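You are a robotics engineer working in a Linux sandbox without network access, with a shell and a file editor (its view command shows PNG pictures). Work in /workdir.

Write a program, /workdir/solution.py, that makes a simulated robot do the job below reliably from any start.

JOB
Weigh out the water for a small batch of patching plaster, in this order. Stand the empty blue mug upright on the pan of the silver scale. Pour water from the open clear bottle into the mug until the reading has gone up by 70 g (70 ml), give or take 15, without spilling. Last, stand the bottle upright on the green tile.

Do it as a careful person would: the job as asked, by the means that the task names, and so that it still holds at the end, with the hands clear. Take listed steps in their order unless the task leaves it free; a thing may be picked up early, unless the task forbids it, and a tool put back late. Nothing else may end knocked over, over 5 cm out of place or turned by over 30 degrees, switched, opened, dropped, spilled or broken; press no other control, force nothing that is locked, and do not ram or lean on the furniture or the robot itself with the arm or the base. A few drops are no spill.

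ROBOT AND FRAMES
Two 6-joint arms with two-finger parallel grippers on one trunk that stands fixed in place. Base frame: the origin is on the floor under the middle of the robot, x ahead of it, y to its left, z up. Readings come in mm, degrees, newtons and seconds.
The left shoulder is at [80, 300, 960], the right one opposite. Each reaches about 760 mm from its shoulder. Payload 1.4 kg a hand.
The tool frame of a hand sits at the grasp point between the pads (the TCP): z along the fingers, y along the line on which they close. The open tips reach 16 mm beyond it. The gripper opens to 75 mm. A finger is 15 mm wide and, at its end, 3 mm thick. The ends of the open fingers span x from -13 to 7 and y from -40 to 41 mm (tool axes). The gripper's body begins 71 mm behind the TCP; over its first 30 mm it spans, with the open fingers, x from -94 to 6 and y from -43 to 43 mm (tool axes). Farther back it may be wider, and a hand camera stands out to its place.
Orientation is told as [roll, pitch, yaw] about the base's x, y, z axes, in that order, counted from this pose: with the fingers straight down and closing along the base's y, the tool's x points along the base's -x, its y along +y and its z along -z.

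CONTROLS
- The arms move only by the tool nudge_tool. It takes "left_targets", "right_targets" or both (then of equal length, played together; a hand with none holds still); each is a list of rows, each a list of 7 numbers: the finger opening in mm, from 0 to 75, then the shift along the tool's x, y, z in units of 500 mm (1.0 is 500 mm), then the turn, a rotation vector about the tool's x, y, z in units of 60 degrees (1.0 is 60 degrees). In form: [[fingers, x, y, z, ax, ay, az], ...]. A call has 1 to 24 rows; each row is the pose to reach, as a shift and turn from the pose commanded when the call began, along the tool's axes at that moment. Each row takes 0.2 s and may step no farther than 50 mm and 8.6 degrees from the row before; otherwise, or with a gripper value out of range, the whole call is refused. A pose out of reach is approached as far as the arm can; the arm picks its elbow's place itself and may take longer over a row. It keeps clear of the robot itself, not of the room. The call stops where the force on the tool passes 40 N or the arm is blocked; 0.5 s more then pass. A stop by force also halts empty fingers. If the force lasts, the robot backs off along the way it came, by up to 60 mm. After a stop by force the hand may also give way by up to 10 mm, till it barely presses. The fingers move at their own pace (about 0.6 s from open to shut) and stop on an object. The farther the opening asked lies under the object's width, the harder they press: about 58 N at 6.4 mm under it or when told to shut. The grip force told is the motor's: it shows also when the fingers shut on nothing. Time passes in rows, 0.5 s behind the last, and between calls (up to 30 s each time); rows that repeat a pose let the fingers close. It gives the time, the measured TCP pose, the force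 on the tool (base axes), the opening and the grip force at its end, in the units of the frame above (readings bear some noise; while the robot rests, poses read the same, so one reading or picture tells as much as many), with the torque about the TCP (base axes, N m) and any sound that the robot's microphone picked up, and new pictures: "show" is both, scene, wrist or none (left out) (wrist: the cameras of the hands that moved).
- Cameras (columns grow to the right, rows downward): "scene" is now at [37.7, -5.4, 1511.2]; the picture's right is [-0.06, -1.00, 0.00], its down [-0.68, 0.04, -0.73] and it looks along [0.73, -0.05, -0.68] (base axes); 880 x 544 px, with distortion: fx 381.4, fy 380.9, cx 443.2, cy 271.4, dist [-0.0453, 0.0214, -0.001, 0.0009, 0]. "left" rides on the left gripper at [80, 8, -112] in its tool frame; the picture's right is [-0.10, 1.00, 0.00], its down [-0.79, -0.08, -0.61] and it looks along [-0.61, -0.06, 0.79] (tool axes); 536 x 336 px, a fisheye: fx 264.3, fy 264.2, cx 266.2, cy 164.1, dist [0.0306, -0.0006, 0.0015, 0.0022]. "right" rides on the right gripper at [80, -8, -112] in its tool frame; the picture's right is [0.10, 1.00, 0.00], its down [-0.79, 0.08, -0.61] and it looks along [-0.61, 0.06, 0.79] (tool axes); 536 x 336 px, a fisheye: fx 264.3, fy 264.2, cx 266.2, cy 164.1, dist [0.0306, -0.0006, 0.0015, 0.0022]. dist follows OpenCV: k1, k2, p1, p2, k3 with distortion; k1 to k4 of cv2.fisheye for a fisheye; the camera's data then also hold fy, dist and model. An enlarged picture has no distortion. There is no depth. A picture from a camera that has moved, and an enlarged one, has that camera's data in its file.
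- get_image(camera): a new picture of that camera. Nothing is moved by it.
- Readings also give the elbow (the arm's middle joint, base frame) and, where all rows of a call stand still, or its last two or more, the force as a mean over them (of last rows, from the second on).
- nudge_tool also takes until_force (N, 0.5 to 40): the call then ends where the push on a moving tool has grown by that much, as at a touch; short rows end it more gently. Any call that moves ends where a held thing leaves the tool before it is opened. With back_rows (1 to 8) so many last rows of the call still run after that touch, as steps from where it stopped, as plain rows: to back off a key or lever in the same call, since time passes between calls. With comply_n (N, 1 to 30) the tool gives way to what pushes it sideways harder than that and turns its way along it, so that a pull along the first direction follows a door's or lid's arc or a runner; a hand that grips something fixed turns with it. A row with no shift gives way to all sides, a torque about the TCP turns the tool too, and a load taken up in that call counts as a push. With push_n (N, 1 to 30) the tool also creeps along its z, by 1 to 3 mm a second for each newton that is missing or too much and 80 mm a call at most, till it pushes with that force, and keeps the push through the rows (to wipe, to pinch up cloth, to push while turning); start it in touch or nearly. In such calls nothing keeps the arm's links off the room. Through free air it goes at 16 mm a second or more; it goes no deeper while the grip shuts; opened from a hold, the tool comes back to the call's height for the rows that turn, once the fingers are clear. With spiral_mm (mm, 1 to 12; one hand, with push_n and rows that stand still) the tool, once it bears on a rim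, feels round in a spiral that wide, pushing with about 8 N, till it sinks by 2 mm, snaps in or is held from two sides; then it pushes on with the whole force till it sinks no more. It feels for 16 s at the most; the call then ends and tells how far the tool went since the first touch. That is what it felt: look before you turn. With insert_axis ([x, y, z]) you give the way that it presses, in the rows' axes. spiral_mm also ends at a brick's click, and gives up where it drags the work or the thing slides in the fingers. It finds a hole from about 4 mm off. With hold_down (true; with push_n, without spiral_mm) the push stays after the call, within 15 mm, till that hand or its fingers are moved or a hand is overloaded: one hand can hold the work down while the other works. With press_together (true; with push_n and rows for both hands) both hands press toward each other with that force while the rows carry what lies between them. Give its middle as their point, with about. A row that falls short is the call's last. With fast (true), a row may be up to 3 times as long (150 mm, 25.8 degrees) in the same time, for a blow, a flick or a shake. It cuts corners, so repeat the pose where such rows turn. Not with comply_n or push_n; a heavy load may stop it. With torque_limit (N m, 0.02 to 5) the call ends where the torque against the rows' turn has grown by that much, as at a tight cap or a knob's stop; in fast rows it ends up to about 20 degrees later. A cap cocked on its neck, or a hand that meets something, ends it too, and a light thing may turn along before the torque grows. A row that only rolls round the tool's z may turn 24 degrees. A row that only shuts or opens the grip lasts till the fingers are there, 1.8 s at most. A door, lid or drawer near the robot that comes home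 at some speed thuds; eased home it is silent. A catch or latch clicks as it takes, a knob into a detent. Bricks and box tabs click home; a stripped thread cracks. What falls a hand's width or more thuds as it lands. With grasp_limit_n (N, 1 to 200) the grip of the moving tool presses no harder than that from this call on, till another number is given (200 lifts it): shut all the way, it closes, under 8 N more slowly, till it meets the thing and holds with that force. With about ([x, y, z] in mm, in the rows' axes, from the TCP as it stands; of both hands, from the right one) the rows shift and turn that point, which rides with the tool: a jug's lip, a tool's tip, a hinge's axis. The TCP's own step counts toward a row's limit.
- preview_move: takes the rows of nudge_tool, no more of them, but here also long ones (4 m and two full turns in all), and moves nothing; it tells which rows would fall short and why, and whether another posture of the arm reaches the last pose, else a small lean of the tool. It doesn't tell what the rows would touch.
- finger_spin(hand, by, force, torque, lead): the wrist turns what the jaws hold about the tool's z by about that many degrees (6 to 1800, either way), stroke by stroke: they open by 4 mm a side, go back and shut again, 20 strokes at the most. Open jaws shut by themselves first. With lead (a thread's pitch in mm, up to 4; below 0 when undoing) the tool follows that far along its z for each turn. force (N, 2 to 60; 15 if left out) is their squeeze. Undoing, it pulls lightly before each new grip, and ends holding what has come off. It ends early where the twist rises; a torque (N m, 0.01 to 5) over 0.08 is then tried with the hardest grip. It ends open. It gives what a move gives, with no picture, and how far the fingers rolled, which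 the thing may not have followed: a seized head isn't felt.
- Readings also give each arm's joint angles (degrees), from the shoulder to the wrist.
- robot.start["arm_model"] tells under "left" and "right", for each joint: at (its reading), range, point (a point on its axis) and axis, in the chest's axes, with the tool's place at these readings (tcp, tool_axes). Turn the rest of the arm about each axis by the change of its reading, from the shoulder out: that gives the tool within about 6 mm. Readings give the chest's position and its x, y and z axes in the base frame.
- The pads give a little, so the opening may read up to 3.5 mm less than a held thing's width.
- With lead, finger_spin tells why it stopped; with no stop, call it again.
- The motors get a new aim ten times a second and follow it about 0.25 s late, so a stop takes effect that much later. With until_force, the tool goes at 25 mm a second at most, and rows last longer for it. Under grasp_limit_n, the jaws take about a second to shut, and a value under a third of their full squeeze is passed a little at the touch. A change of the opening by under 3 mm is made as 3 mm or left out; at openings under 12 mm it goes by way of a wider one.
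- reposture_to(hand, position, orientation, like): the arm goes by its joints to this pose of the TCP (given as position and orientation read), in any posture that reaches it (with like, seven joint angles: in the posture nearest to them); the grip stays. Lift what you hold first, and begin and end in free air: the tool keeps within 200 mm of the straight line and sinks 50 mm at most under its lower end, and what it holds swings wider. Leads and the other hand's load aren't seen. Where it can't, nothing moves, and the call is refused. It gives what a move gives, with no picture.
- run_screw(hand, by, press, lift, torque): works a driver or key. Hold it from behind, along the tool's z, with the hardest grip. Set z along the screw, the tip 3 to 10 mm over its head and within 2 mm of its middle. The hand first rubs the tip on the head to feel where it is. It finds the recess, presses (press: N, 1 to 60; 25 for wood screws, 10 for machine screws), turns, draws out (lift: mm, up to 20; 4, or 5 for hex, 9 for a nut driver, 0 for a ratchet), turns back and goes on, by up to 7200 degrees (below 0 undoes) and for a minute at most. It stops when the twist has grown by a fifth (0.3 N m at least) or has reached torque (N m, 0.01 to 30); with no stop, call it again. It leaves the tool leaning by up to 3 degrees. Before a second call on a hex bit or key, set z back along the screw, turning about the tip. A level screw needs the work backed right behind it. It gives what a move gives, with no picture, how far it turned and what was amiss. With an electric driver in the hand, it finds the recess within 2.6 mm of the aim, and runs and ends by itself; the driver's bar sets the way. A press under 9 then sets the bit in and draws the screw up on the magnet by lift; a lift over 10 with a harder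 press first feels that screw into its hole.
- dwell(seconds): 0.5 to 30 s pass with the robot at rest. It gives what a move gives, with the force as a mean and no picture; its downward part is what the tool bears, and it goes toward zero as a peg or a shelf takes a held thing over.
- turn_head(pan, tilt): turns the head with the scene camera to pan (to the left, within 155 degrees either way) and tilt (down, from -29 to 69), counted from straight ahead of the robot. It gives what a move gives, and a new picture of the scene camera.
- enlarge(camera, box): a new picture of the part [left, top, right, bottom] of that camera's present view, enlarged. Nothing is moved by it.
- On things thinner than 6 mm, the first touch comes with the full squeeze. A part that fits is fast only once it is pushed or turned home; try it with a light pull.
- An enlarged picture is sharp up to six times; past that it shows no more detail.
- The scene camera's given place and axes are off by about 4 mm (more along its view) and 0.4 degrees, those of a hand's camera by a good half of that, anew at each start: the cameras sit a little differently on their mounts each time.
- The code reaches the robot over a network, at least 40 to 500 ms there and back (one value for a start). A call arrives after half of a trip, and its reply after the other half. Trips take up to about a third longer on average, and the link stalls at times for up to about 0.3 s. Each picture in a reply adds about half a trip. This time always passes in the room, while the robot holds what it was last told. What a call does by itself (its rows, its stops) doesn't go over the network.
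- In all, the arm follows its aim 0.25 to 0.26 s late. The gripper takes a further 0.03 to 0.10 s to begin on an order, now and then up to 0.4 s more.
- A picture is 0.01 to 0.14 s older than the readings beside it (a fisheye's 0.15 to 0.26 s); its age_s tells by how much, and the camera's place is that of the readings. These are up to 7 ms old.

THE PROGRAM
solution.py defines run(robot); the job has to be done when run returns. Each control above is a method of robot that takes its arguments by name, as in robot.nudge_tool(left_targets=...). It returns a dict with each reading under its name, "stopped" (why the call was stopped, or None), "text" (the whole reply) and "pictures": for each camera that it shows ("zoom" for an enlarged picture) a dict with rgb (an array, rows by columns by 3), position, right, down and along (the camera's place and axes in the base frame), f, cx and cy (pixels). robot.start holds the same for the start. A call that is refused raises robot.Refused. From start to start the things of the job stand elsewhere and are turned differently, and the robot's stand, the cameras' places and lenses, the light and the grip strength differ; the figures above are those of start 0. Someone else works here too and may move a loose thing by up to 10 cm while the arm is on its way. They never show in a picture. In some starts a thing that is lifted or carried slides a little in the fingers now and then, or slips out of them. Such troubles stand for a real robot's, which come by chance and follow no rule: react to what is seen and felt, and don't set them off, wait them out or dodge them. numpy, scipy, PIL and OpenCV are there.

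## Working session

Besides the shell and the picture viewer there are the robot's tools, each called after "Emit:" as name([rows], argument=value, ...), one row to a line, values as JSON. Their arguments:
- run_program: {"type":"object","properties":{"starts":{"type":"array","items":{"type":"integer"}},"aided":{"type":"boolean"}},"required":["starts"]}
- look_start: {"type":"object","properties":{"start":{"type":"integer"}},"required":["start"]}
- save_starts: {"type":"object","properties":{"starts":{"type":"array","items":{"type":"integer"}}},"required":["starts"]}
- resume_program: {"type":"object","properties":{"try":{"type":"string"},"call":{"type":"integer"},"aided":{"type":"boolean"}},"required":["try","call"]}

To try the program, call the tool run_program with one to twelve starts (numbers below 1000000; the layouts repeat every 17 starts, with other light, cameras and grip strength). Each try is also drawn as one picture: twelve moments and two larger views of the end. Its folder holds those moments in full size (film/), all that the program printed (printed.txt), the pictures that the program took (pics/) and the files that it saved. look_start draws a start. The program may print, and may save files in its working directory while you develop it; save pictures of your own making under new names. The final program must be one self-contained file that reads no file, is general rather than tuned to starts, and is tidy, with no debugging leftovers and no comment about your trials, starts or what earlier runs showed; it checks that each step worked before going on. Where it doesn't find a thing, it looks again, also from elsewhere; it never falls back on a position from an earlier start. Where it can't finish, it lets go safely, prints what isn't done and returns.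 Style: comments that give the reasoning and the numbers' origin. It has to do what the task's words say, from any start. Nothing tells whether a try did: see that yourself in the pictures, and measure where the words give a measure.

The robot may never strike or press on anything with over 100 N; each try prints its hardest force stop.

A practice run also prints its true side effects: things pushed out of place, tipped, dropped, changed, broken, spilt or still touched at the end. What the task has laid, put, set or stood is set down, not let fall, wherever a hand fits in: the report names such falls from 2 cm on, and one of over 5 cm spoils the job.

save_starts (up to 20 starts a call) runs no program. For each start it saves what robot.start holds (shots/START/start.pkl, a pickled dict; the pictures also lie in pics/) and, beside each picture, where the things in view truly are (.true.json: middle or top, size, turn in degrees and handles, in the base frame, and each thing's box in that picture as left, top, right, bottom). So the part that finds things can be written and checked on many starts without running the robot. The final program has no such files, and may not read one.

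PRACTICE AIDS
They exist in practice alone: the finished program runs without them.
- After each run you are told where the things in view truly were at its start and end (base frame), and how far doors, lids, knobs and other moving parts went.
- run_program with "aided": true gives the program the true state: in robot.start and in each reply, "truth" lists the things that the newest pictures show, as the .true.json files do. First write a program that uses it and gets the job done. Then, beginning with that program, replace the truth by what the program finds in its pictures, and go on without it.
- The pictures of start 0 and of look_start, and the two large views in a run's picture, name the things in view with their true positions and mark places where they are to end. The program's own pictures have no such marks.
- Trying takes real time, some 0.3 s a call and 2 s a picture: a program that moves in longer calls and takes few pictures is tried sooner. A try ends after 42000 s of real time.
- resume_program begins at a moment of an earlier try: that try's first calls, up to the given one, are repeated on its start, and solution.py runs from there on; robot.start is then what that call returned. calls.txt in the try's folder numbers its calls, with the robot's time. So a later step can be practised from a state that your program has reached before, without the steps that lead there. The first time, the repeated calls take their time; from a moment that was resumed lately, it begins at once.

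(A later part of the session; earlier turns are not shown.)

Emit:
run_program(starts=[200,201,202,203,204,205,206,207,208,209,210,211], aided=true)

```text
start 200: the program ran to its end; ended at 171 s after 224 calls; force stops 0; side effects: none; picture: runs/016_start200/film.png
truly, at the start (base frame, mm): mug middle [567.0, 166.0, 942.0], turned 100.0 degrees; tint scale pan top [590.0, 0.0, 913.0], turned -90.0 degrees; water bottle middle [604.0, -210.0, 991.0], turned -14.0 degrees; wall tile middle [458.0, -199.0, 899.0], turned -19.0 degrees; water bottle cap middle [552.0, -300.0, 901.0], turned -90.0 degrees; small mixing paddle middle [549.0, -450.0, 908.0], turned -90.0 degrees; tint scale tare button middle [486.0, -55.0, 914.0], slid to -0.0 (shut 0.0, open 2.0); tint scale middle [572.0, 0.0, 904.0], turned -90.0 degrees; proud brass screw middle [720.0, -380.0, 948.0], slid to 0.0 (shut 0.0, open 21.0); middle worktop cabinet drawer middle [644.0, 35.0, 774.0], slid to 0.0 (shut 0.0, open 439.0); right worktop cabinet top drawer middle [644.0, -570.0, 774.0], slid to 0.0 (shut 0.0, open 439.0); filled drywall patch middle [750.0, 270.0, 901.0], turned -86.0 degrees
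truly, at the end (base frame, mm): mug middle [594.0, 17.0, 960.0], turned 92.0 degrees; tint scale pan top [590.0, 0.0, 913.0], turned -90.0 degrees; water bottle middle [456.0, -197.0, 999.0], turned -8.0 degrees; wall tile middle [458.0, -199.0, 899.0], turned -20.0 degrees; small mixing paddle middle [549.0, -450.0, 908.0], turned -90.0 degrees; water bottle cap middle [552.0, -300.0, 901.0], turned -90.0 degrees
truly, parts that move: tint scale tare button slides from 0 (shut) to 2 (open) mm: -0 at the start, -0 to -0 on the way, -0 at the end; proud brass screw slides from 0 (shut) to 21 (open) mm: 0 at the start, 0 to 0 on the way, 0 at the end; middle worktop cabinet drawer slides from 0 (shut) to 439 (open) mm: 0 at the start, 0 to 0 on the way, 0 at the end; right worktop cabinet top drawer slides from 0 (shut) to 439 (open) mm: 0 at the start, 0 to 0 on the way, 0 at the end; proud black screw slides from 0 (shut) to 21 (open) mm: 0 at the start, 0 to 0 on the way, 0 at the end; cordless drill direction switch slides from 0 (shut) to 14 (open) mm: 0 at the start, 0 to 0 on the way, 0 at the end
Done: 71 g of water.

start 201: the program ran to its end; ended at 166 s after 222 calls; force stops 0; side effects: none; picture: runs/016_start201/film.png
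truly, at the start (base frame, mm): mug middle [476.0, 274.0, 942.0], turned -104.0 degrees; tint scale pan top [488.0, 6.0, 913.0], turned -90.0 degrees; water bottle middle [496.0, -135.0, 991.0], turned -99.0 degrees; wall tile middle [348.0, -215.0, 899.0], turned 102.0 degrees; small mixing paddle middle [447.0, -444.0, 908.0], turned -90.0 degrees; water bottle cap middle [450.0, -294.0, 901.0], turned -90.0 degrees; tint scale middle [470.0, 6.0, 904.0], turned -90.0 degrees; tint scale tare button middle [384.0, -49.0, 914.0], slid to -0.0 (shut 0.0, open 2.0); filled drywall patch middle [700.0, 320.0, 901.0], turned -86.0 degrees; cordless drill direction switch middle [634.0, -577.0, 927.0], slid to 0.0 (shut 0.0, open 14.0); middle worktop cabinet drawer middle [594.0, 85.0, 774.0], slid to 0.0 (shut 0.0, open 439.0); right worktop cabinet top drawer middle [594.0, -520.0, 774.0], slid to 0.0 (shut 0.0, open 439.0)
truly, at the end (base frame, mm): mug middle [486.0, 0.0, 960.0], turned -134.0 degrees; tint scale pan top [488.0, 6.0, 913.0], turned -90.0 degrees; water bottle middle [348.0, -216.0, 999.0], turned -100.0 degrees; wall tile middle [348.0, -215.0, 899.0], turned 102.0 degrees; small mixing paddle middle [447.0, -444.0, 908.0], turned -90.0 degrees; water bottle cap middle [450.0, -294.0, 901.0], turned -90.0 degrees; cordless drill direction switch middle [634.0, -577.0, 927.0], slid to 0.0 (shut 0.0, open 14.0)
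truly, parts that move: tint scale tare button slides from 0 (shut) to 2 (open) mm: -0 at the start, -0 to -0 on the way, -0 at the end; cordless drill direction switch slides from 0 (shut) to 14 (open) mm: 0 at the start, 0 to 0 on the way, 0 at the end; middle worktop cabinet drawer slides from 0 (shut) to 439 (open) mm: 0 at the start, 0 to 0 on the way, 0 at the end; right worktop cabinet top drawer slides from 0 (shut) to 439 (open) mm: 0 at the start, 0 to 0 on the way, 0 at the end; left worktop cabinet top drawer slides from 0 (shut) to 439 (open) mm: 0 at the start, 0 to 0 on the way, 0 at the end; proud black screw slides from 0 (shut) to 21 (open) mm: 0 at the start, 0 to 0 on the way, 0 at the end; moisture meter switch slides from 0 (shut) to 14 (open) mm: 0 at the start, 0 to 0 on the way, 0 at the end; proud brass screw slides from 0 (shut) to 21 (open) mm: 0 at the start, 0 to 0 on the way, 0 at the end
Done: 70 g of water.

start 202: the program ran to its end; ended at 188 s after 217 calls; force stops 0; side effects: none; picture: runs/016_start202/film.png
truly, at the start (base frame, mm): mug middle [543.0, 261.0, 942.0], turned 58.0 degrees; tint scale pan top [667.0, 50.0, 913.0], turned -90.0 degrees; water bottle middle [711.0, -116.0, 991.0], turned -90.0 degrees; wall tile middle [551.0, -195.0, 899.0], turned 87.0 degrees; water bottle cap middle [629.0, -250.0, 901.0], turned -90.0 degrees; small mixing paddle middle [626.0, -400.0, 908.0], turned -90.0 degrees; tint scale tare button middle [563.0, -5.0, 914.0], slid to -0.0 (shut 0.0, open 2.0); tint scale middle [649.0, 50.0, 904.0], turned -90.0 degrees; right worktop cabinet top drawer middle [744.0, -520.0, 774.0], slid to 0.0 (shut 0.0, open 439.0); proud brass screw middle [820.0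, -330.0, 948.0], slid to 0.0 (shut 0.0, open 21.0); proud black screw middle [820.0, -260.0, 948.0], slid to 0.0 (shut 0.0, open 21.0)
truly, at the end (base frame, mm): mug middle [682.0, 52.0, 960.0], turned 30.0 degrees; tint scale pan top [667.0, 50.0, 913.0], turned -90.0 degrees; water bottle middle [547.0, -194.0, 999.0], turned -94.0 degrees; wall tile middle [551.0, -195.0, 899.0], turned 87.0 degrees; small mixing paddle middle [626.0, -400.0, 908.0], turned -90.0 degrees
truly, parts that move: tint scale tare button slides from 0 (shut) to 2 (open) mm: -0 at the start, -0 to -0 on the way, -0 at the end; right worktop cabinet top drawer slides from 0 (shut) to 439 (open) mm: 0 at the start, 0 to 0 on the way, 0 at the end; proud brass screw slides from 0 (shut) to 21 (open) mm: 0 at the start, 0 to 0 on the way, 0 at the end; proud black screw slides from 0 (shut) to 21 (open) mm: 0 at the start, 0 to 0 on the way, 0 at the end; middle worktop cabinet drawer slides from 0 (shut) to 439 (open) mm: 0 at the start, 0 to 0 on the way, 0 at the end; moisture meter switch slides from 0 (shut) to 14 (open) mm: 0 at the start, 0 to 0 on the way, 0 at the end
Done: 67 g of water.

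start 203: the program ran to its end; ended at 346 s after 322 calls; force stops 0; side effects: none; picture: runs/016_start203/film.png
truly, at the start (base frame, mm): mug middle [524.0, 227.0, 942.0], turned 90.0 degrees; tint scale pan top [593.0, 50.0, 913.0], turned -90.0 degrees; water bottle middle [572.0, -116.0, 991.0], turned 3.0 degrees; wall tile middle [420.0, -186.0, 899.0], turned 121.0 degrees; water bottle cap middle [555.0, -250.0, 901.0], turned -90.0 degrees; small mixing paddle middle [552.0, -400.0, 908.0], turned -90.0 degrees; tint scale tare button middle [489.0, -5.0, 914.0], slid to -0.0 (shut 0.0, open 2.0); tint scale middle [575.0, 50.0, 904.0], turned -90.0 degrees; right worktop cabinet top drawer middle [644.0, -520.0, 774.0], slid to 0.0 (shut 0.0, open 439.0); middle worktop cabinet drawer middle [644.0, 85.0, 774.0], slid to 0.0 (shut 0.0, open 439.0); proud brass screw middle [720.0, -330.0, 948.0], slid to 0.0 (shut 0.0, open 21.0); proud black screw middle [720.0, -260.0, 948.0], slid to 0.0 (shut 0.0, open 21.0); filled drywall patch middle [750.0, 320.0, 901.0], turned -86.0 degrees
truly, at the end (base frame, mm): mug middle [606.0, 60.0, 960.0], turned 63.0 degrees; tint scale pan top [593.0, 50.0, 913.0], turned -90.0 degrees; water bottle middle [420.0, -183.0, 999.0], turned -1.0 degrees; wall tile middle [420.0, -186.0, 899.0], turned 121.0 degrees; small mixing paddle middle [552.0, -400.0, 908.0], turned -90.0 degrees; water bottle cap middle [555.0, -250.0, 901.0], turned -90.0 degrees; cordless drill direction switch middle [684.0, -577.0, 927.0], slid to 0.0 (shut 0.0, open 14.0)
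truly, parts that move: tint scale tare button slides from 0 (shut) to 2 (open) mm: -0 at the start, -0 to -0 on the way, -0 at the end; right worktop cabinet top drawer slides from 0 (shut) to 439 (open) mm: 0 at the start, 0 to 0 on the way, 0 at the end; middle worktop cabinet drawer slides from 0 (shut) to 439 (open) mm: 0 at the start, 0 to 0 on the way, 0 at the end; proud brass screw slides from 0 (shut) to 21 (open) mm: 0 at the start, 0 to 0 on the way, 0 at the end; proud black screw slides from 0 (shut) to 21 (open) mm: 0 at the start, 0 to 0 on the way, 0 at the end; cordless drill direction switch slides from 0 (shut) to 14 (open) mm: 0 at the start, 0 to 0 on the way, 0 at the end; heat gun switch slides from 0 (shut) to 14 (open) mm: 0 at the start, 0 to 0 on the way, 0 at the end
Looking afresh, because the mug isn't where it was seen.
Looking afresh, because the bottle has slid in the fingers.
Done: 74 g of water.

start 204: the program ran to its end; ended at 231 s after 244 calls; force stops 0; side effects: none; picture: runs/016_start204/film.png
truly, at the start (base frame, mm): mug middle [505.0, 241.0, 942.0], turned -175.0 degrees; tint scale pan top [584.0, 50.0, 913.0], turned -90.0 degrees; water bottle middle [569.0, -119.0, 991.0], turned 155.0 degrees; wall tile middle [429.0, -209.0, 899.0], turned -12.0 degrees; water bottle cap middle [546.0, -250.0, 901.0], turned -90.0 degrees; small mixing paddle middle [543.0, -400.0, 908.0], turned -90.0 degrees; tint scale tare button middle [480.0, -5.0, 914.0], slid to -0.0 (shut 0.0, open 2.0); tint scale middle [566.0, 50.0, 904.0], turned -90.0 degrees; right worktop cabinet top drawer middle [644.0, -520.0, 774.0], slid to 0.0 (shut 0.0, open 439.0); proud brass screw middle [720.0, -330.0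, 948.0], slid to 0.0 (shut 0.0, open 21.0); proud black screw middle [720.0, -260.0, 948.0], slid to 0.0 (shut 0.0, open 21.0); middle worktop cabinet drawer middle [644.0, 85.0, 774.0], slid to 0.0 (shut 0.0, open 439.0); filled drywall patch middle [750.0, 320.0, 901.0], turned -86.0 degrees
truly, at the end (base frame, mm): mug middle [576.0, 49.0, 960.0], turned 163.0 degrees; tint scale pan top [584.0, 50.0, 913.0], turned -90.0 degrees; water bottle middle [430.0, -210.0, 999.0], turned 149.0 degrees; wall tile middle [429.0, -209.0, 899.0], turned -12.0 degrees; small mixing paddle middle [543.0, -400.0, 908.0], turned -90.0 degrees; water bottle cap middle [546.0, -250.0, 901.0], turned -90.0 degrees
truly, parts that move: tint scale tare button slides from 0 (shut) to 2 (open) mm: -0 at the start, -0 to -0 on the way, -0 at the end; right worktop cabinet top drawer slides from 0 (shut) to 439 (open) mm: 0 at the start, 0 to 0 on the way, 0 at the end; proud brass screw slides from 0 (shut) to 21 (open) mm: 0 at the start, 0 to 0 on the way, 0 at the end; proud black screw slides from 0 (shut) to 21 (open) mm: 0 at the start, 0 to 0 on the way, 0 at the end; middle worktop cabinet drawer slides from 0 (shut) to 439 (open) mm: 0 at the start, 0 to 0 on the way, 0 at the end; cordless drill direction switch slides from 0 (shut) to 14 (open) mm: 0 at the start, 0 to 0 on the way, 0 at the end
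Looking afresh, because the left arm stopped: stopped in row 5 (left hand): the held thing left the tool; the commanded pose is now the measured one.
Done: 71 g of water.

start 205: the program ran to its end; ended at 190 s after 218 calls; force stops 0; side effects: none; picture: runs/016_start205/film.png
truly, at the start (base frame, mm): mug middle [540.0, 207.0, 942.0], turned 155.0 degrees; tint scale pan top [638.0, 0.0, 913.0], turned -90.0 degrees; water bottle middle [675.0, -290.0, 991.0], turned 28.0 degrees; wall tile middle [499.0, -287.0, 899.0], turned -98.0 degrees; water bottle cap middle [600.0, -300.0, 901.0], turned -90.0 degrees; small mixing paddle middle [597.0, -450.0, 908.0], turned -90.0 degrees; tint scale tare button middle [534.0, -55.0, 914.0], slid to -0.0 (shut 0.0, open 2.0); tint scale middle [620.0, 0.0, 904.0], turned -90.0 degrees; proud black screw middle [820.0, -360.0, 948.0], slid to 0.0 (shut 0.0, open 21.0); proud brass screw middle [820.0, -430.0, 948.0], slid to 0.0 (shut 0.0, open 21.0)
truly, at the end (base frame, mm): mug middle [627.0, 5.0, 960.0], turned 145.0 degrees; tint scale pan top [638.0, 0.0, 913.0], turned -90.0 degrees; water bottle middle [505.0, -287.0, 999.0], turned 29.0 degrees; wall tile middle [499.0, -287.0, 899.0], turned -98.0 degrees; small mixing paddle middle [597.0, -450.0, 908.0], turned -90.0 degrees
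truly, parts that move: tint scale tare button slides from 0 (shut) to 2 (open) mm: -0 at the start, -0 to -0 on the way, -0 at the end; proud black screw slides from 0 (shut) to 21 (open) mm: 0 at the start, 0 to 0 on the way, 0 at the end; proud brass screw slides from 0 (shut) to 21 (open) mm: 0 at the start, 0 to 0 on the way, 0 at the end; middle worktop cabinet drawer slides from 0 (shut) to 439 (open) mm: 0 at the start, 0 to 0 on the way, 0 at the end; moisture meter switch slides from 0 (shut) to 14 (open) mm: 0 at the start, 0 to 0 on the way, 0 at the end; sunk screw slides from 0 (shut) to 21 (open) mm: 18.9 at the start, 18.9 to 18.9 on the way, 18.9 at the end; right worktop cabinet top drawer slides from 0 (shut) to 439 (open) mm: 0 at the start, 0 to 0 on the way, 0 at the end; cordless drill direction switch slides from 0 (shut) to 14 (open) mm: 0 at the start, 0 to 0 on the way, 0 at the end
Done: 70 g of water.

start 206: the program ran to its end; ended at 242 s after 219 calls; force stops 0; side effects: none; picture: runs/016_start206/film.png
truly, at the start (base frame, mm): mug middle [533.0, 178.0, 942.0], turned 24.0 degrees; tint scale pan top [638.0, -85.0, 913.0], turned -90.0 degrees; water bottle middle [688.0, -240.0, 991.0], turned 3.0 degrees; wall tile middle [579.0, -264.0, 899.0], turned -83.0 degrees; tint scale tare button middle [534.0, -140.0, 914.0], slid to -0.0 (shut 0.0, open 2.0); tint scale middle [620.0, -85.0, 904.0], turned -90.0 degrees; small mixing paddle middle [597.0, -535.0, 908.0], turned -90.0 degrees; middle worktop cabinet drawer middle [744.0, -115.0, 774.0], slid to 0.0 (shut 0.0, open 439.0); left worktop cabinet top drawer middle [743.0, 500.0, 773.0], slid to 0.0 (shut 0.0, open 439.0)
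truly, at the end (base frame, mm): mug middle [665.0, -77.0, 960.0], turned 25.0 degrees; tint scale pan top [638.0, -85.0, 913.0], turned -90.0 degrees; water bottle middle [591.0, -264.0, 999.0], turned -14.0 degrees; wall tile middle [579.0, -264.0, 899.0], turned -83.0 degrees; small mixing paddle middle [597.0, -535.0, 908.0], turned -90.0 degrees; water bottle cap middle [600.0, -385.0, 901.0], turned -90.0 degrees
truly, parts that move: tint scale tare button slides from 0 (shut) to 2 (open) mm: -0 at the start, -0 to -0 on the way, -0 at the end; middle worktop cabinet drawer slides from 0 (shut) to 439 (open) mm: 0 at the start, 0 to 0 on the way, 0 at the end; left worktop cabinet top drawer slides from 0 (shut) to 439 (open) mm: 0 at the start, 0 to 0 on the way, 0 at the end; moisture meter switch slides from 0 (shut) to 14 (open) mm: 0 at the start, 0 to 0 on the way, 0 at the end; proud black screw slides from 0 (shut) to 21 (open) mm: 0 at the start, 0 to 0 on the way, 0 at the end; proud brass screw slides from 0 (shut) to 21 (open) mm: 0 at the start, 0 to 0 on the way, 0 at the end
Done: 72 g of water.

start 207: the program ran to its end; ended at 178 s after 228 calls; force stops 0; side effects: none; picture: runs/016_start207/film.png
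truly, at the start (base frame, mm): mug middle [403.0, 272.0, 942.0], turned 115.0 degrees; tint scale pan top [538.0, 47.0, 913.0], turned -90.0 degrees; water bottle middle [529.0, -112.0, 991.0], turned 70.0 degrees; wall tile middle [408.0, -150.0, 899.0], turned 68.0 degrees; water bottle cap middle [500.0, -253.0, 901.0], turned -90.0 degrees; small mixing paddle middle [497.0, -403.0, 908.0], turned -90.0 degrees; tint scale tare button middle [434.0, -8.0, 914.0], slid to -0.0 (shut 0.0, open 2.0); tint scale middle [520.0, 47.0, 904.0], turned -90.0 degrees; proud black screw middle [720.0, -310.0, 948.0], slid to 0.0 (shut 0.0, open 21.0); proud brass screw middle [720.0, -380.0, 948.0], slid to 0.0 (shut 0.0, open 21.0); right worktop cabinet top drawer middle [644.0, -570.0, 774.0], slid to 0.0 (shut 0.0, open 439.0)
truly, at the end (base frame, mm): mug middle [540.0, 54.0, 960.0], turned 98.0 degrees; tint scale pan top [538.0, 47.0, 913.0], turned -90.0 degrees; water bottle middle [407.0, -149.0, 999.0], turned 72.0 degrees; wall tile middle [408.0, -150.0, 899.0], turned 68.0 degrees; small mixing paddle middle [497.0, -403.0, 908.0], turned -90.0 degrees; water bottle cap middle [500.0, -253.0, 901.0], turned -90.0 degrees
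truly, parts that move: tint scale tare button slides from 0 (shut) to 2 (open) mm: -0 at the start, -0 to -0 on the way, -0 at the end; proud black screw slides from 0 (shut) to 21 (open) mm: 0 at the start, 0 to 0 on the way, 0 at the end; proud brass screw slides from 0 (shut) to 21 (open) mm: 0 at the start, 0 to 0 on the way, 0 at the end; right worktop cabinet top drawer slides from 0 (shut) to 439 (open) mm: 0 at the start, 0 to 0 on the way, 0 at the end; middle worktop cabinet drawer slides from 0 (shut) to 439 (open) mm: 0 at the start, 0 to 0 on the way, 0 at the end; moisture meter switch slides from 0 (shut) to 14 (open) mm: 0 at the start, 0 to 0 on the way, 0 at the end
Done: 68 g of water.

start 208: the program ran to its end; ended at 195 s after 252 calls; force stops 0; side effects: none; picture: runs/016_start208/film.png
truly, at the start (base frame, mm): mug middle [556.0, 229.0, 942.0], turned 87.0 degrees; tint scale pan top [638.0, 14.0, 913.0], turned -90.0 degrees; water bottle middle [699.0, -151.0, 991.0], turned 20.0 degrees; wall tile middle [520.0, -176.0, 899.0], turned -90.0 degrees; water bottle cap middle [600.0, -286.0, 901.0], turned -90.0 degrees; small mixing paddle middle [597.0, -436.0, 908.0], turned -90.0 degrees; tint scale tare button middle [534.0, -41.0, 914.0], slid to -0.0 (shut 0.0, open 2.0); tint scale middle [620.0, 14.0, 904.0], turned -90.0 degrees; right worktop cabinet top drawer middle [744.0, -520.0, 774.0], slid to 0.0 (shut 0.0, open 439.0); middle worktop cabinet drawer middle [744.0, 85.0, 774.0], slid to 0.0 (shut 0.0, open 439.0); proud brass screw middle [820.0, -330.0, 948.0], slid to 0.0 (shut 0.0, open 21.0); proud black screw middle [820.0, -260.0, 948.0], slid to 0.0 (shut 0.0, open 21.0)
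truly, at the end (base frame, mm): mug middle [639.0, 30.0, 960.0], turned 80.0 degrees; tint scale pan top [638.0, 14.0, 913.0], turned -90.0 degrees; water bottle middle [522.0, -172.0, 999.0], turned 22.0 degrees; wall tile middle [520.0, -176.0, 899.0], turned -90.0 degrees; small mixing paddle middle [597.0, -436.0, 908.0], turned -90.0 degrees
truly, parts that move: tint scale tare button slides from 0 (shut) to 2 (open) mm: -0 at the start, -0 to -0 on the way, -0 at the end; right worktop cabinet top drawer slides from 0 (shut) to 439 (open) mm: 0 at the start, 0 to 0 on the way, 0 at the end; middle worktop cabinet drawer slides from 0 (shut) to 439 (open) mm: 0 at the start, 0 to 0 on the way, 0 at the end; proud brass screw slides from 0 (shut) to 21 (open) mm: 0 at the start, 0 to 0 on the way, 0 at the end; proud black screw slides from 0 (shut) to 21 (open) mm: 0 at the start, 0 to 0 on the way, 0 at the end; moisture meter switch slides from 0 (shut) to 14 (open) mm: 0 at the start, 0 to 0 on the way, 0 at the end; cordless drill direction switch slides from 0 (shut) to 14 (open) mm: 0 at the start, 0 to 0 on the way, 0 at the end
Looking afresh, because the mug isn't where it was seen.
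Done: 70 g of water.

start 209: the program ran to its end; ended at 215 s after 231 calls; force stops 0; side effects: none; picture: runs/016_start209/film.png
truly, at the start (base frame, mm): mug middle [552.0, 299.0, 942.0], turned 65.0 degrees; tint scale pan top [573.0, 0.0, 913.0], turned -90.0 degrees; water bottle middle [579.0, -221.0, 991.0], turned 93.0 degrees; wall tile middle [423.0, -209.0, 899.0], turned -96.0 degrees; water bottle cap middle [535.0, -300.0, 901.0], turned -90.0 degrees; small mixing paddle middle [532.0, -450.0, 908.0], turned -90.0 degrees; tint scale tare button middle [469.0, -55.0, 914.0], slid to -0.0 (shut 0.0, open 2.0); tint scale middle [555.0, 0.0, 904.0], turned -90.0 degrees; proud black screw middle [720.0, -310.0, 948.0], slid to 0.0 (shut 0.0, open 21.0); proud brass screw middle [720.0, -380.0, 948.0], slid to 0.0 (shut 0.0, open 21.0); middle worktop cabinet drawer middle [644.0, 35.0, 774.0], slid to 0.0 (shut 0.0, open 439.0); right worktop cabinet top drawer middle [644.0, -570.0, 774.0], slid to 0.0 (shut 0.0, open 439.0); filled drywall patch middle [750.0, 270.0, 901.0], turned -86.0 degrees
truly, at the end (base frame, mm): mug middle [591.0, 19.0, 960.0], turned 41.0 degrees; tint scale pan top [573.0, 0.0, 913.0], turned -90.0 degrees; water bottle middle [420.0, -212.0, 999.0], turned 98.0 degrees; wall tile middle [423.0, -209.0, 899.0], turned -96.0 degrees; small mixing paddle middle [532.0, -450.0, 908.0], turned -90.0 degrees; water bottle cap middle [535.0, -300.0, 901.0], turned -90.0 degrees
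truly, parts that move: tint scale tare button slides from 0 (shut) to 2 (open) mm: -0 at the start, -0 to -0 on the way, -0 at the end; proud black screw slides from 0 (shut) to 21 (open) mm: 0 at the start, 0 to 0 on the way, 0 at the end; proud brass screw slides from 0 (shut) to 21 (open) mm: 0 at the start, 0 to 0 on the way, 0 at the end; middle worktop cabinet drawer slides from 0 (shut) to 439 (open) mm: 0 at the start, 0 to 0 on the way, 0 at the end; right worktop cabinet top drawer slides from 0 (shut) to 439 (open) mm: 0 at the start, 0 to 0 on the way, 0 at the end; moisture meter switch slides from 0 (shut) to 14 (open) mm: 0 at the start, 0 to 0 on the way, 0 at the end; sunk screw slides from 0 (shut) to 21 (open) mm: 18.9 at the start, 18.9 to 18.9 on the way, 18.9 at the end; cordless drill direction switch slides from 0 (shut) to 14 (open) mm: 0 at the start, 0 to 0 on the way, 0 at the end
Done: 73 g of water.

start 210: the program ran to its end; ended at 285 s after 272 calls; force stops 0; side effects: none; picture: runs/016_start210/film.png
truly, at the start (base frame, mm): mug middle [576.0, 235.0, 942.0], turned 153.0 degrees; tint scale pan top [585.0, 0.0, 913.0], turned -90.0 degrees; water bottle middle [556.0, -137.0, 991.0], turned 168.0 degrees; wall tile middle [432.0, -297.0, 899.0], turned -178.0 degrees; water bottle cap middle [547.0, -300.0, 901.0], turned -90.0 degrees; small mixing paddle middle [544.0, -450.0, 908.0], turned -90.0 degrees; tint scale tare button middle [481.0, -55.0, 914.0], slid to -0.0 (shut 0.0, open 2.0); tint scale middle [567.0, 0.0, 904.0], turned -90.0 degrees; proud black screw middle [720.0, -310.0, 948.0], slid to 0.0 (shut 0.0, open 21.0); proud brass screw middle [720.0, -380.0, 948.0], slid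 to 0.0 (shut 0.0, open 21.0); middle worktop cabinet drawer middle [644.0, 35.0, 774.0], slid to 0.0 (shut 0.0, open 439.0); filled drywall patch middle [750.0, 270.0, 901.0], turned -86.0 degrees; right worktop cabinet top drawer middle [644.0, -570.0, 774.0], slid to 0.0 (shut 0.0, open 439.0)
truly, at the end (base frame, mm): mug middle [576.0, 15.0, 960.0], turned 125.0 degrees; tint scale pan top [585.0, 0.0, 913.0], turned -90.0 degrees; water bottle middle [430.0, -296.0, 999.0], turned 155.0 degrees; wall tile middle [432.0, -297.0, 899.0], turned -178.0 degrees; small mixing paddle middle [544.0, -450.0, 908.0], turned -90.0 degrees; water bottle cap middle [547.0, -300.0, 901.0], turned -90.0 degrees
truly, parts that move: tint scale tare button slides from 0 (shut) to 2 (open) mm: -0 at the start, -0 to -0 on the way, -0 at the end; proud black screw slides from 0 (shut) to 21 (open) mm: 0 at the start, 0 to 0 on the way, 0 at the end; proud brass screw slides from 0 (shut) to 21 (open) mm: 0 at the start, 0 to 0 on the way, 0 at the end; middle worktop cabinet drawer slides from 0 (shut) to 439 (open) mm: 0 at the start, 0 to 0 on the way, 0 at the end; right worktop cabinet top drawer slides from 0 (shut) to 439 (open) mm: 0 at the start, 0 to 0 on the way, 0 at the end; left worktop cabinet top drawer slides from 0 (shut) to 439 (open) mm: 0 at the start, 0 to 0 on the way, 0 at the end; heat gun switch slides from 0 (shut) to 14 (open) mm: 0 at the start, 0 to 0 on the way, 0 at the end; cordless drill direction switch slides from 0 (shut) to 14 (open) mm: 0 at the start, 0 to 0 on the way, 0 at the end
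Looking afresh, because the bottle has slid in the fingers.
Done: 70 g of water.

start 211: the program ran to its end; ended at 265 s after 285 calls; force stops 0; side effects: none; picture: runs/016_start211/film.png
truly, at the start (base frame, mm): mug middle [586.0, 342.0, 942.0], turned -21.0 degrees; tint scale pan top [576.0, 50.0, 913.0], turned -90.0 degrees; water bottle middle [629.0, -121.0, 991.0], turned -110.0 degrees; wall tile middle [414.0, -209.0, 899.0], turned 83.0 degrees; water bottle cap middle [538.0, -250.0, 901.0], turned -90.0 degrees; small mixing paddle middle [535.0, -400.0, 908.0], turned -90.0 degrees; tint scale tare button middle [472.0, -5.0, 914.0], slid to -0.0 (shut 0.0, open 2.0); tint scale middle [558.0, 50.0, 904.0], turned -90.0 degrees; right worktop cabinet top drawer middle [644.0, -520.0, 774.0], slid to 0.0 (shut 0.0, open 439.0); middle worktop cabinet drawer middle [644.0, 85.0, 774.0], slid to 0.0 (shut 0.0, open 439.0); proud brass screw middle [720.0, -330.0, 948.0], slid to 0.0 (shut 0.0, open 21.0); proud black screw middle [720.0, -260.0, 948.0], slid to 0.0 (shut 0.0, open 21.0); filled drywall patch middle [750.0, 320.0, 901.0], turned -86.0 degrees
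truly, at the end (base frame, mm): mug middle [593.0, 30.0, 960.0], turned -60.0 degrees; tint scale pan top [576.0, 50.0, 913.0], turned -90.0 degrees; water bottle middle [418.0, -211.0, 999.0], turned -100.0 degrees; wall tile middle [414.0, -209.0, 899.0], turned 83.0 degrees; small mixing paddle middle [535.0, -400.0, 908.0], turned -90.0 degrees; water bottle cap middle [538.0, -250.0, 901.0], turned -90.0 degrees
truly, parts that move: tint scale tare button slides from 0 (shut) to 2 (open) mm: -0 at the start, -0 to -0 on the way, -0 at the end; right worktop cabinet top drawer slides from 0 (shut) to 439 (open) mm: 0 at the start, 0 to 0 on the way, 0 at the end; middle worktop cabinet drawer slides from 0 (shut) to 439 (open) mm: 0 at the start, 0 to 0 on the way, 0 at the end; proud brass screw slides from 0 (shut) to 21 (open) mm: 0 at the start, 0 to 0 on the way, 0 at the end; proud black screw slides from 0 (shut) to 21 (open) mm: 0 at the start, 0 to 0 on the way, 0 at the end; left worktop cabinet top drawer slides from 0 (shut) to 439 (open) mm: 0 at the start, 0 to 0 on the way, 0 at the end; moisture meter switch slides from 0 (shut) to 14 (open) mm: 0 at the start, 0 to 0 on the way, 0 at the end
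Looking afresh, because the mug isn't where it was seen.
Looking afresh, because the bottle has slid in the fingers.
Done: 73 g of water.
```

```bash
cd /workdir; python summ.py runs/016_* | cut -c1-230 | grep -v "stops \[\]" | grep -v weigh; grep -n -B12 -A12 "!!" runs/016_start204/dev.txt | cut -c1-170
```

```text
== runs/016_start200 t 170.5 calls 224 ['Done: 71 g of water.']
  pour 0@91 4@91 8@93 17@93 26@93 32@93 36@94 42@95 52@95 59@95 64@95 68@96 72@96 dt 0.9
  lip [  6.1 -14.6  60.2] range [1.8 1.5 7.7]
  mug-pan [ 4.7 -2. ] bottle-tile [ -2.6   1.2 100. ]
== runs/016_start201 t 165.5 calls 222 ['Done: 70 g of water.']
  pour 0@90 1@91 6@92 15@93 23@93 31@93 36@93 39@94 43@94 50@96 60@96 67@96 71@96 dt 0.9
  lip [  5.1 -13.3  56.5] range [2.  1.7 4. ]
  mug-pan [11.2  7.7] bottle-tile [ -1.    0.2 100. ]
== runs/016_start202 t 187.0 calls 217 ['Done: 67 g of water.']
  pour 0@91 7@92 15@93 24@94 33@94 40@94 45@94 52@95 58@95 61@95 64@95 69@95 dt 1.4
  lip [  5.9 -15.7  56.9] range [1.8 2.8 6.7]
  mug-pan [-1.5 -7.5] bottle-tile [  0.8   4.  100. ]
== runs/016_start203 t 345.0 calls 322 ["Looking afresh, because the mug isn't where it was seen.", 'Looking afresh, because the bottle has slid in the fingers.', 'Done: 74 g of water.']
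  pour 0@90 6@91 13@93 24@93 36@95 48@95 55@95 60@95 63@95 66@95 68@95 70@95 74@96 dt 1.9
  lip [ 11.6 -13.9  59.1] range [2.  1.8 4.4]
  mug-pan [ 4.4 -6.9] bottle-tile [  2.6  -1.5 100. ]
== runs/016_start204 t 229.8 calls 244 ['Looking afresh, because the left arm stopped: stopped in row 5 (left hand): the held thing left the tool; the commanded pose is now the measured one.', 'Done: 71 g of water.']
  stops ['  !! 26 stopped in row 5 (left hand): the held thing left the tool; the commanded pose is now the measured one []']
  pour 0@91 9@92 17@93 30@94 38@94 46@95 53@95 57@95 61@95 67@95 69@95 73@95 dt 1.5
  lip [  7.2 -13.7  58.5] range [1.5 1.6 5. ]
  mug-pan [10.2 -6.6] bottle-tile [  1.2  -0.8 100. ]
== runs/016_start205 t 189.4 calls 218 ['Done: 70 g of water.']
  pour 0@89 31@91 56@91 60@91 63@90 64@90 65@90 67@91 68@91 72@92 dt 1.4
  lip [  3.  -12.9  60.9] range [1.3 1.8 7. ]
  mug-pan [ 4.6 -5.9] bottle-tile [ -0.8   5.9 100. ]
== runs/016_start206 t 240.2 calls 219 ['Done: 72 g of water.']
  pour 0@91 12@92 23@93 36@94 49@95 59@95 63@95 67@95 69@95 74@95 dt 2.1
  lip [  2.9 -17.6  64.8] range [1.3 1.7 4. ]
  mug-pan [ 9.8 -0. ] bottle-tile [  1.5  11.9 100. ]
== runs/016_start207 t 177.3 calls 228 ['Done: 68 g of water.']
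  pour 0@90 3@91 11@92 18@93 28@94 39@94 46@94 51@94 56@95 60@95 63@95 65@95 68@95 71@95 dt 1.2
  lip [  0.5 -11.5  57.2] range [1.4 1.9 6.7]
  mug-pan [  4.6 -11.8] bottle-tile [  0.6   1.3 100. ]
== runs/016_start208 t 194.5 calls 252 ["Looking afresh, because the mug isn't where it was seen.", 'Done: 70 g of water.']
  pour 0@91 3@92 12@93 20@93 26@93 31@93 37@95 47@95 56@96 63@96 68@96 71@96 dt 1.0
  lip [  4.3 -13.4  55.6] range [1.3 1.1 4.3]
  mug-pan [-2.3 -2.7] bottle-tile [ -4.   2. 100.]
== runs/016_start209 t 214.3 calls 231 ['Done: 73 g of water.']
  pour 0@90 3@92 15@93 25@94 37@95 49@95 58@95 64@95 66@94 66@95 64@96 70@96 dt 1.9
  lip [  0.1 -14.9  59.6] range [1.8 3.5 5. ]
  mug-pan [3.7 6.5] bottle-tile [  3.3  -2.7 100. ]
== runs/016_start210 t 284.0 calls 272 ['Looking afresh, because the bottle has slid in the fingers.', 'Done: 70 g of water.']
  pour 0@90 1@91 11@92 19@93 30@94 43@95 51@95 58@95 64@95 67@95 69@95 72@95 dt 1.9
  lip [  6.9 -11.   58.7] range [1.3 1.  7. ]
  mug-pan [ 1.9 -0.6] bottle-tile [  2.   -1.1 100. ]
== runs/016_start211 t 264.0 calls 285 ["Looking afresh, because the mug isn't where it was seen.", 'Looking afresh, because the bottle has slid in the fingers.', 'Done: 73 g of water.']
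  pour 0@90 3@91 12@92 19@93 30@94 38@94 46@95 55@95 60@95 65@95 67@95 69@95 71@96 dt 1.4
  lip [  4.2 -14.4  56.3] range [1.9 1.8 6.7]
  mug-pan [ 7.5 -3.5] bottle-tile [ -1.5  -4.2 100. ]
15-    16 pick_mug/approach/look/zoom Mug [522.4 244.4 882.7] axis [3.5 0.5] tilt 3.6 q 0.75 err [  1.4   2.2 -11.9] truetilt 0
16-17 t 25.9 next_step/pick_mug/approach/settle/move l 4 [532.3 284.6 981.9] F [-0.1  1.3  2.5] w 53.9 0.1 q [115.   0.  84.  -3.]
17-18 t 27.0 next_step/pick_mug/approach/settle/move l 2 [531.2 283.1 966.6] F [-3.2  0.9  1.4] w 53.9 0.0 q [115.  -0.  84.  -3.]
18-    19 pick_mug/approach/look/zoom Mug [524.3 243.2 882.7] axis [3.5 0.3] tilt 3.5 q 0.90 err [  3.3   0.9 -11.9] truetilt 0
19-20 t 29.3 next_step/pick_mug/lift/fingers l 5 [533.4 280.1 969.2] F [-2.5  0.   1.6] w 10.1 58.2 q [115.  -1.  83.  -3.]
20-21 t 31.0 next_step/pick_mug/lift/bear l 5 [538.9 280.5 972.3] F [-2.3  0.3  0.9] w 9.7 57.8 q [116.  -3.  83.  -3.]
21-22 t 32.6 next_step/pick_mug/lift/move l 4 [535.2 280.9 979.2] F [-1.2  0.7 -7.3] w 9.0 58.3 q [112.   3.  84.  -3.]
22-    23 pick_mug/lift/insist_on_hold/check_hold/zoom Mug [529.3 249.6 890.6] axis [ 0.6 -1. ] tilt 1.2 q 0.77 err [ 3.8  1.8 -9.9] truetilt 3
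23-    24 place_mug/place/pan/keep_track/inspect/zoom Display [486.2  51.9 905.7] axis [0.1 0. ] tilt 0.1 q 1.00 err [ 6.2  1.9 -7.3] truetilt 0
24-    24 place_mug/place/pan/keep_track/inspect/zoom Display [486.2  51.9 905.7] axis [0. 0.] tilt 0.0 q 1.00 err [ 6.2  1.9 -7.3] truetilt 0
25-    25 place_mug/place/check_hold/zoom Mug [529.7 249.7 890.7] axis [ 0.5 -1. ] tilt 1.1 q 0.78 err [ 4.1  1.9 -9.8] truetilt 3
26-26 t 35.6 next_step/place_mug/place/move l 17 [ 551.6  274.5 1039.6] F [ 0.5 -0.6  0.5] w 0.0 31.9 q [100.  13.  85.  -1.]
27:  !! 26 stopped in row 5 (left hand): the held thing left the tool; the commanded pose is now the measured one []
28-PRINT Looking afresh, because the left arm stopped: stopped in row 5 (left hand): the held thing left the tool; the commanded pose is now the measured one.
29-27 t 37.6 next_step/stand_by/fingers l 5 [ 551.6  274.7 1039.6] F [-0.3 -0.3  0.6] w 40.0 0.1 q [100.  13.  85.  -1.]
30-28 t 39.5 next_step/stand_by/withdraw/move l 6 [ 551.2  274.5 1089.2] F [-4.1 -0.2 -2.5] w 40.0 0.0 q [88. 24. 85. -1.]
31-29 t 43.8 next_step/stand_by/withdraw/move l 18 [ 272.5  511.1 1118.5] F [ 0.2 -2.4 -3.1] w 40.0 0.1 q [108.  44.  90.   0.]
32-    30 mug_is_on_pan/find/inspect/zoom Display [485.9  51.8 906.2] axis [0.1 0. ] tilt 0.1 q 1.00 err [ 5.9  1.8 -6.8] truetilt 0
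33-    30 mug_is_on_pan/find/inspect/zoom Display [485.9  51.8 906.2] axis [0. 0.] tilt 0.0 q 1.00 err [ 5.9  1.8 -6.8] truetilt 0
34-    31 mug_is_on_pan/find/inspect/zoom Mug [589.9  52.6 906.1] axis [0. 0.] tilt 0.0 q 0.00 err [  41.  -216.7   11.6] truetilt 0
35-    33 mug_is_on_pan/find/spot/<genexpr>/inspect/zoom Mug [550.3 271.5 890.7] axis [0.  0.3] tilt 0.3 q 0.87 err [ 1.4  2.4 -3.8] truetilt 0
36-34 t 50.4 next_step/pick_mug/move l 16 [ 436.7  280.5 1022.5] F [0.7 0.3 3.1] w 53.9 0.1 q [129.   9.  90.   0.]
37-    35 pick_mug/look/zoom Mug [547.3 267.4 874.6] axis [3.6 0.4] tilt 3.7 q 0.95 err [  1.5  -1.6 -20. ] truetilt 0
38-36 t 53.3 next_step/pick_mug/approach/settle/move l 9 [525.6 304.6 993. ] F [-4.9 -0.5 -1. ] w 53.9 0.0 q [111.   8.  84.  -3.]
39-37 t 54.2 next_step/pick_mug/approach/settle/move l 1 [ 533.3  307.  1003.4] F [-0.5  0.8 -0.4] w 53.9 0.1 q [109.   8.  84.  -3.]
```

```bash
cd /workdir && python summ.py runs/009_* runs/013_* runs/014_* | grep -E "^==|pour" | cut -c1-150 | sed -e 's/calls.*//' | paste - - | cut -c9-170 | head -40; grep GRAMS runs/016_start205/dev.txt | tail -32 | awk '{printf "%s@%s ", $3,$5}'; grep -E "trickle/move" runs/016_start205/dev.txt | tail -16 | cut -c1-170
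```

```text
009_start10 t 183.2 	  pour 0@90 1@91 7@92 14@93 24@94 34@94 None@94 45@94 50@94 56@94 60@95 63@95 65@95 69@95 71@95 dt 1.0
009_start11 t 262.5 	== runs/009_start12 t 166.3 
@91 2@92 13@93 20@93 25@93 33@95 45@95 52@95 57@95 61@95 62@95 64@95 65@96 71@96 dt 1.0	== runs/009_start13 t 230.3 
@90 1@91 10@92 19@93 32@94 43@94 51@94 56@94 61@94 63@95 66@95 70@96 dt 2.0	== runs/009_start14 t 269.9 
@91 9@91 17@92 29@94 41@94 53@95 62@95 67@95 69@95 71@95 dt 2.5	== runs/009_start15 t 198.2 
@90 1@91 9@92 18@93 28@94 38@94 46@94 51@94 56@95 61@95 64@95 66@95 69@95 71@95 dt 1.5	== runs/009_start16 t 191.2 
@91 8@92 16@93 26@93 31@93 35@94 42@95 52@95 59@96 65@96 71@96 dt 1.6	== runs/009_start8 t 164.7 
@91 7@92 15@93 25@93 33@93 37@93 41@94 45@95 52@96 61@96 67@96 71@96 dt 1.0	== runs/009_start9 t 212.4 
@91 5@92 13@93 20@93 27@94 36@95 46@95 53@95 58@95 62@95 63@95 65@95 67@95 71@96 dt 1.1	== runs/013_start11 t 221.7 
@90 2@91 11@92 19@93 30@94 48@95 58@95 63@95 66@95 67@95 68@95 71@95 dt 1.9	== runs/013_start111 t 278.1 
@90 107@92 8@83 7@75 7@76 7@77 25@78 9@78 7@70 7@72 7@74 7@75 7@76 7@77 7@78 7@79 7@81 7@81 7@82 7@83 7@84 7@85 7@86 7@87 7@88 7@90 11@90 13@9	== runs/013_start11
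@91 3@91 11@93 28@94 36@94 42@94 46@94 51@95 60@95 65@95 68@95 70@95 72@95 dt 1.1	== runs/013_start116 t 204.4 
@90 2@91 11@92 20@93 33@94 41@94 48@95 55@95 60@95 65@95 68@95 70@95 72@95 dt 1.5	== runs/013_start122 t 194.0 
@90 2@91 8@92 19@93 28@93 34@94 None@95 47@95 53@95 60@95 64@95 67@95 69@96 74@96 dt 1.5	== runs/013_start133 t 245.4 
@90 4@91 14@92 25@93 35@94 45@94 56@95 64@95 69@95 dt 1.7	== runs/013_start139 t 270.9 
@90 1@91 15@92 27@93 39@94 49@95 59@95 66@95 71@95 dt 1.9	== runs/013_start140 t 290.4 
@91 47@91 6@54 6@55 6@59 6@60 6@62 6@64 6@66 6@68 6@70 6@73 6@75 6@75 6@76 6@78 6@78 6@80 6@81 6@81 6@83 6@83 6@85 6@86 6@86 6@88 6@88 6@90 10	== runs/013_start14
@91 4@92 14@93 23@93 32@93 37@94 42@95 50@96 59@96 65@96 69@96 72@95 dt 0.9	== runs/013_start150 t 173.0 
@90 3@92 13@93 19@93 25@94 34@95 45@95 52@95 56@95 60@95 63@95 65@95 67@95 68@95 69@95 72@95 dt 1.0	== runs/014_start104 t 187.1 
@91 5@92 16@93 24@93 31@93 37@94 42@95 50@95 57@96 65@95 69@95 72@95 dt 1.0	== runs/014_start109 t 201.1 
@91 9@92 16@93 28@94 39@94 47@94 52@94 55@94 58@95 63@95 66@95 70@95 dt 1.3	== runs/014_start114 t 190.9 
@91 10@92 17@93 28@94 36@94 None@95 46@95 53@95 58@95 61@95 64@95 67@95 69@95 71@95 dt 1.4	== runs/014_start117 t 167.1 
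@90 1@91 6@92 14@93 23@93 29@93 34@94 42@95 48@95 57@95 61@95 65@95 68@95 69@95 71@96 dt 1.2	== runs/014_start120 t 246.5 
@90 3@91 14@92 24@93 36@94 49@95 61@95 66@95 72@95 dt 2.4	== runs/014_start128 t 241.8 
@91 9@92 18@93 30@94 40@94 48@94 None@94 56@94 61@95 65@95 67@95 64@95 66@96 71@96 dt 1.8	== runs/014_start147 t 270.1 
@90 1@91 10@91 20@93 30@94 47@95 56@95 61@95 66@95 69@95 73@95 dt 2.3	== runs/014_start157 t 228.5 
246@68 246@70 246@73 246@74 246@75 246@76 246@77 246@78 246@79 246@80 246@81 246@82 246@83 246@84 246@85 246@86 246@87 246@88 246@89 277@91 302@91 306@91 309@90 310@90 311@90 313@91 314@91 318@92 316@85 315@85 316@0 316@0 141 t 128.4 next_step/pour/trickle/move r 1 [ 699.2 -108.1 1068.1] F [-0.4 -0.6  0.6] w 55.2 16.7 q [ 75. -24. 108. -78.]
144 t 129.8 next_step/pour/trickle/move r 1 [ 699.6 -108.4 1068. ] F [-4.3 -3.1 -1.5] w 55.2 16.8 q [ 75. -24. 108. -80.]
147 t 131.1 next_step/pour/trickle/move r 1 [ 699.8 -107.3 1071.1] F [ 3.6  0.9 -0.2] w 55.2 17.0 q [ 76. -26. 108. -80.]
150 t 132.5 next_step/pour/trickle/move r 1 [ 699.8 -109.3 1072.4] F [5.8 2.5 0.3] w 55.2 16.2 q [ 76. -26. 108. -81.]
153 t 134.0 next_step/pour/trickle/move r 1 [ 699.9 -108.5 1073.2] F [-7.5 -3.5 -1.5] w 55.2 16.9 q [ 76. -27. 108. -83.]
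156 t 135.3 next_step/pour/trickle/move r 1 [ 699.9 -108.2 1075.9] F [-0.8 -0.8 -0.3] w 55.2 16.2 q [ 76. -27. 108. -84.]
159 t 136.9 next_step/pour/trickle/move r 1 [ 699.2 -107.8 1074.1] F [ 0.1 -1.4  1.1] w 55.2 17.0 q [ 76. -29. 109. -84.]
162 t 138.3 next_step/pour/trickle/move r 1 [ 699.4 -108.2 1075.1] F [-1.4 -1.   0.3] w 55.2 17.1 q [ 76. -29. 109. -86.]
164 t 139.4 next_step/pour/trickle/move r 1 [ 698.8 -108.  1074.3] F [0.3 0.1 0.7] w 55.2 16.9 q [ 77. -29. 109. -86.]
166 t 140.5 next_step/pour/trickle/move r 1 [ 699.4 -108.5 1073.7] F [-4.3 -1.5 -0.3] w 55.2 17.1 q [ 77. -29. 109. -86.]
168 t 141.6 next_step/pour/trickle/move r 1 [ 699.2 -107.4 1073.5] F [-1.7 -0.1 -0.3] w 55.2 16.1 q [ 77. -29. 109. -86.]
171 t 143.0 next_step/pour/trickle/move r 1 [ 699.1 -107.6 1073.7] F [ 0.2  0.2 -1. ] w 55.2 16.7 q [ 77. -29. 109. -86.]
174 t 144.3 next_step/pour/trickle/move r 1 [ 699.1 -108.9 1073.7] F [-6.6 -2.7 -2.6] w 55.2 16.5 q [ 77. -29. 109. -86.]
177 t 145.7 next_step/pour/trickle/move r 1 [ 699.9 -108.6 1077.7] F [-3.7 -2.5 -3.8] w 55.2 16.8 q [ 76. -29. 109. -86.]
180 t 147.1 next_step/pour/trickle/move r 1 [ 699.4 -108.9 1077.9] F [-4.3 -1.8 -2.1] w 55.2 16.6 q [ 76. -29. 110. -87.]
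183 t 148.5 next_step/pour/trickle/move r 1 [ 699.3 -108.7 1081.4] F [-4.8 -2.2 -0.9] w 55.2 16.6 q [ 76. -30. 110. -87.]
```

```bash
cd /workdir && for r in runs/00[6-9]_* runs/01[3-6]_*; do [ -f $r/dev.txt ] && echo -n "$(basename $r | sed 's/_start/:/')=$(grep -m1 GRAMS $r/dev.txt | awk '{print $3}') "; done; echo; grep -v "watch/\|check_hold" runs/016_start205/dev.txt | sed -n '/^129 /,/^162 /p' | cut -c1-150; grep -E "^ +(14[0-9]|15[0-9]) .*check_hold" runs/016_start205/dev.txt | cut -c1-200
```

```text
006:0= 007:0=0 007:2=0 007:6=0 008:1=300 008:3=300 008:4=300 008:5=300 008:7=300 009:10=300 009:11=300 009:12=300 009:13=300 009:14=300 009:15=300 009:16=300 009:8=300 009:9=300 013:11=300 013:111=300 013:113=300 013:116=300 013:122=300 013:133=300 013:139=300 013:140=300 013:145=300 013:150=300 014:104=300 014:109=300 014:114=300 014:117=300 014:120=300 014:128=300 014:147=300 014:157= 015:157=300 016:200=300 016:201=300 016:202=300 016:203=300 016:204=300 016:205=246 016:206=300 016:207=300 016:208=300 016:209=300 016:210=300 016:211=300 
129 t 122.9 next_step/pour/trickle/move r 1 [ 698.6 -108.9 1065.5] F [ 0.  -0.1  0.5] w 55.2 17.0 q [ 74. -21. 108. -74.]
    130 GRAMS 246 tilt 79
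132 t 124.2 next_step/pour/trickle/move r 1 [ 699.1 -108.4 1065.7] F [-3.5 -2.6 -1.2] w 55.2 16.6 q [ 74. -22. 108. -75.]
    133 GRAMS 246 tilt 80
135 t 125.7 next_step/pour/trickle/move r 1 [ 700.  -108.6 1070.7] F [-5.3 -3.2 -0.5] w 55.2 17.2 q [ 74. -23. 108. -76.]
    136 GRAMS 246 tilt 81
138 t 127.0 next_step/pour/trickle/move r 1 [ 699.4 -107.9 1070.9] F [ 3.1  1.  -0.8] w 55.2 16.4 q [ 75. -24. 108. -77.]
    139 GRAMS 246 tilt 82
141 t 128.4 next_step/pour/trickle/move r 1 [ 699.2 -108.1 1068.1] F [-0.4 -0.6  0.6] w 55.2 16.7 q [ 75. -24. 108. -78.]
    142 GRAMS 246 tilt 83
144 t 129.8 next_step/pour/trickle/move r 1 [ 699.6 -108.4 1068. ] F [-4.3 -3.1 -1.5] w 55.2 16.8 q [ 75. -24. 108. -80.]
    145 GRAMS 246 tilt 84
147 t 131.1 next_step/pour/trickle/move r 1 [ 699.8 -107.3 1071.1] F [ 3.6  0.9 -0.2] w 55.2 17.0 q [ 76. -26. 108. -80.]
    148 GRAMS 246 tilt 85
150 t 132.5 next_step/pour/trickle/move r 1 [ 699.8 -109.3 1072.4] F [5.8 2.5 0.3] w 55.2 16.2 q [ 76. -26. 108. -81.]
    151 GRAMS 246 tilt 86
153 t 134.0 next_step/pour/trickle/move r 1 [ 699.9 -108.5 1073.2] F [-7.5 -3.5 -1.5] w 55.2 16.9 q [ 76. -27. 108. -83.]
    154 GRAMS 246 tilt 87
156 t 135.3 next_step/pour/trickle/move r 1 [ 699.9 -108.2 1075.9] F [-0.8 -0.8 -0.3] w 55.2 16.2 q [ 76. -27. 108. -84.]
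    157 GRAMS 246 tilt 88
159 t 136.9 next_step/pour/trickle/move r 1 [ 699.2 -107.8 1074.1] F [ 0.1 -1.4  1.1] w 55.2 17.0 q [ 76. -29. 109. -84.]
    160 GRAMS 246 tilt 89
162 t 138.3 next_step/pour/trickle/move r 1 [ 699.4 -108.2 1075.1] F [-1.4 -1.   0.3] w 55.2 17.1 q [ 76. -29. 109. -86.]
    140 pour/trickle/insist_on_hold/check_hold/zoom DentedBottle [ 740.7 -185.4 1052.2] axis [-26.   49.4] tilt 77.0 q 0.80 err [ 6.1  1.4 -3.2] truetilt 82
    143 pour/trickle/insist_on_hold/check_hold/zoom DentedBottle [ 740.8 -185.5 1051.5] axis [-26.3  49.5] tilt 78.0 q 0.79 err [ 5.7  1.5 -3.5] truetilt 83
    146 pour/trickle/insist_on_hold/check_hold/zoom DentedBottle [ 740.4 -187.5 1053.3] axis [-25.9  50. ] tilt 79.3 q 0.81 err [ 6.   0.3 -3.9] truetilt 84
    149 pour/trickle/insist_on_hold/check_hold/zoom DentedBottle [ 742.7 -185.  1057.4] axis [-26.9  49.6] tilt 80.2 q 0.83 err [ 6.6  1.2 -3.2] truetilt 85
    152 pour/trickle/insist_on_hold/check_hold/zoom DentedBottle [ 741.3 -187.4 1060.2] axis [-26.3  50.1] tilt 81.0 q 0.81 err [ 6.2  0.5 -2.8] truetilt 86
    155 pour/trickle/insist_on_hold/check_hold/zoom DentedBottle [ 741.5 -187.9 1063.3] axis [-26.3  50.3] tilt 82.2 q 0.81 err [ 6.4  0.4 -3.7] truetilt 87
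    158 pour/trickle/insist_on_hold/check_hold/zoom DentedBottle [ 742.4 -186.4 1067.1] axis [-26.8  50.2] tilt 83.2 q 0.81 err [ 6.4  1.7 -3.4] truetilt 88
```

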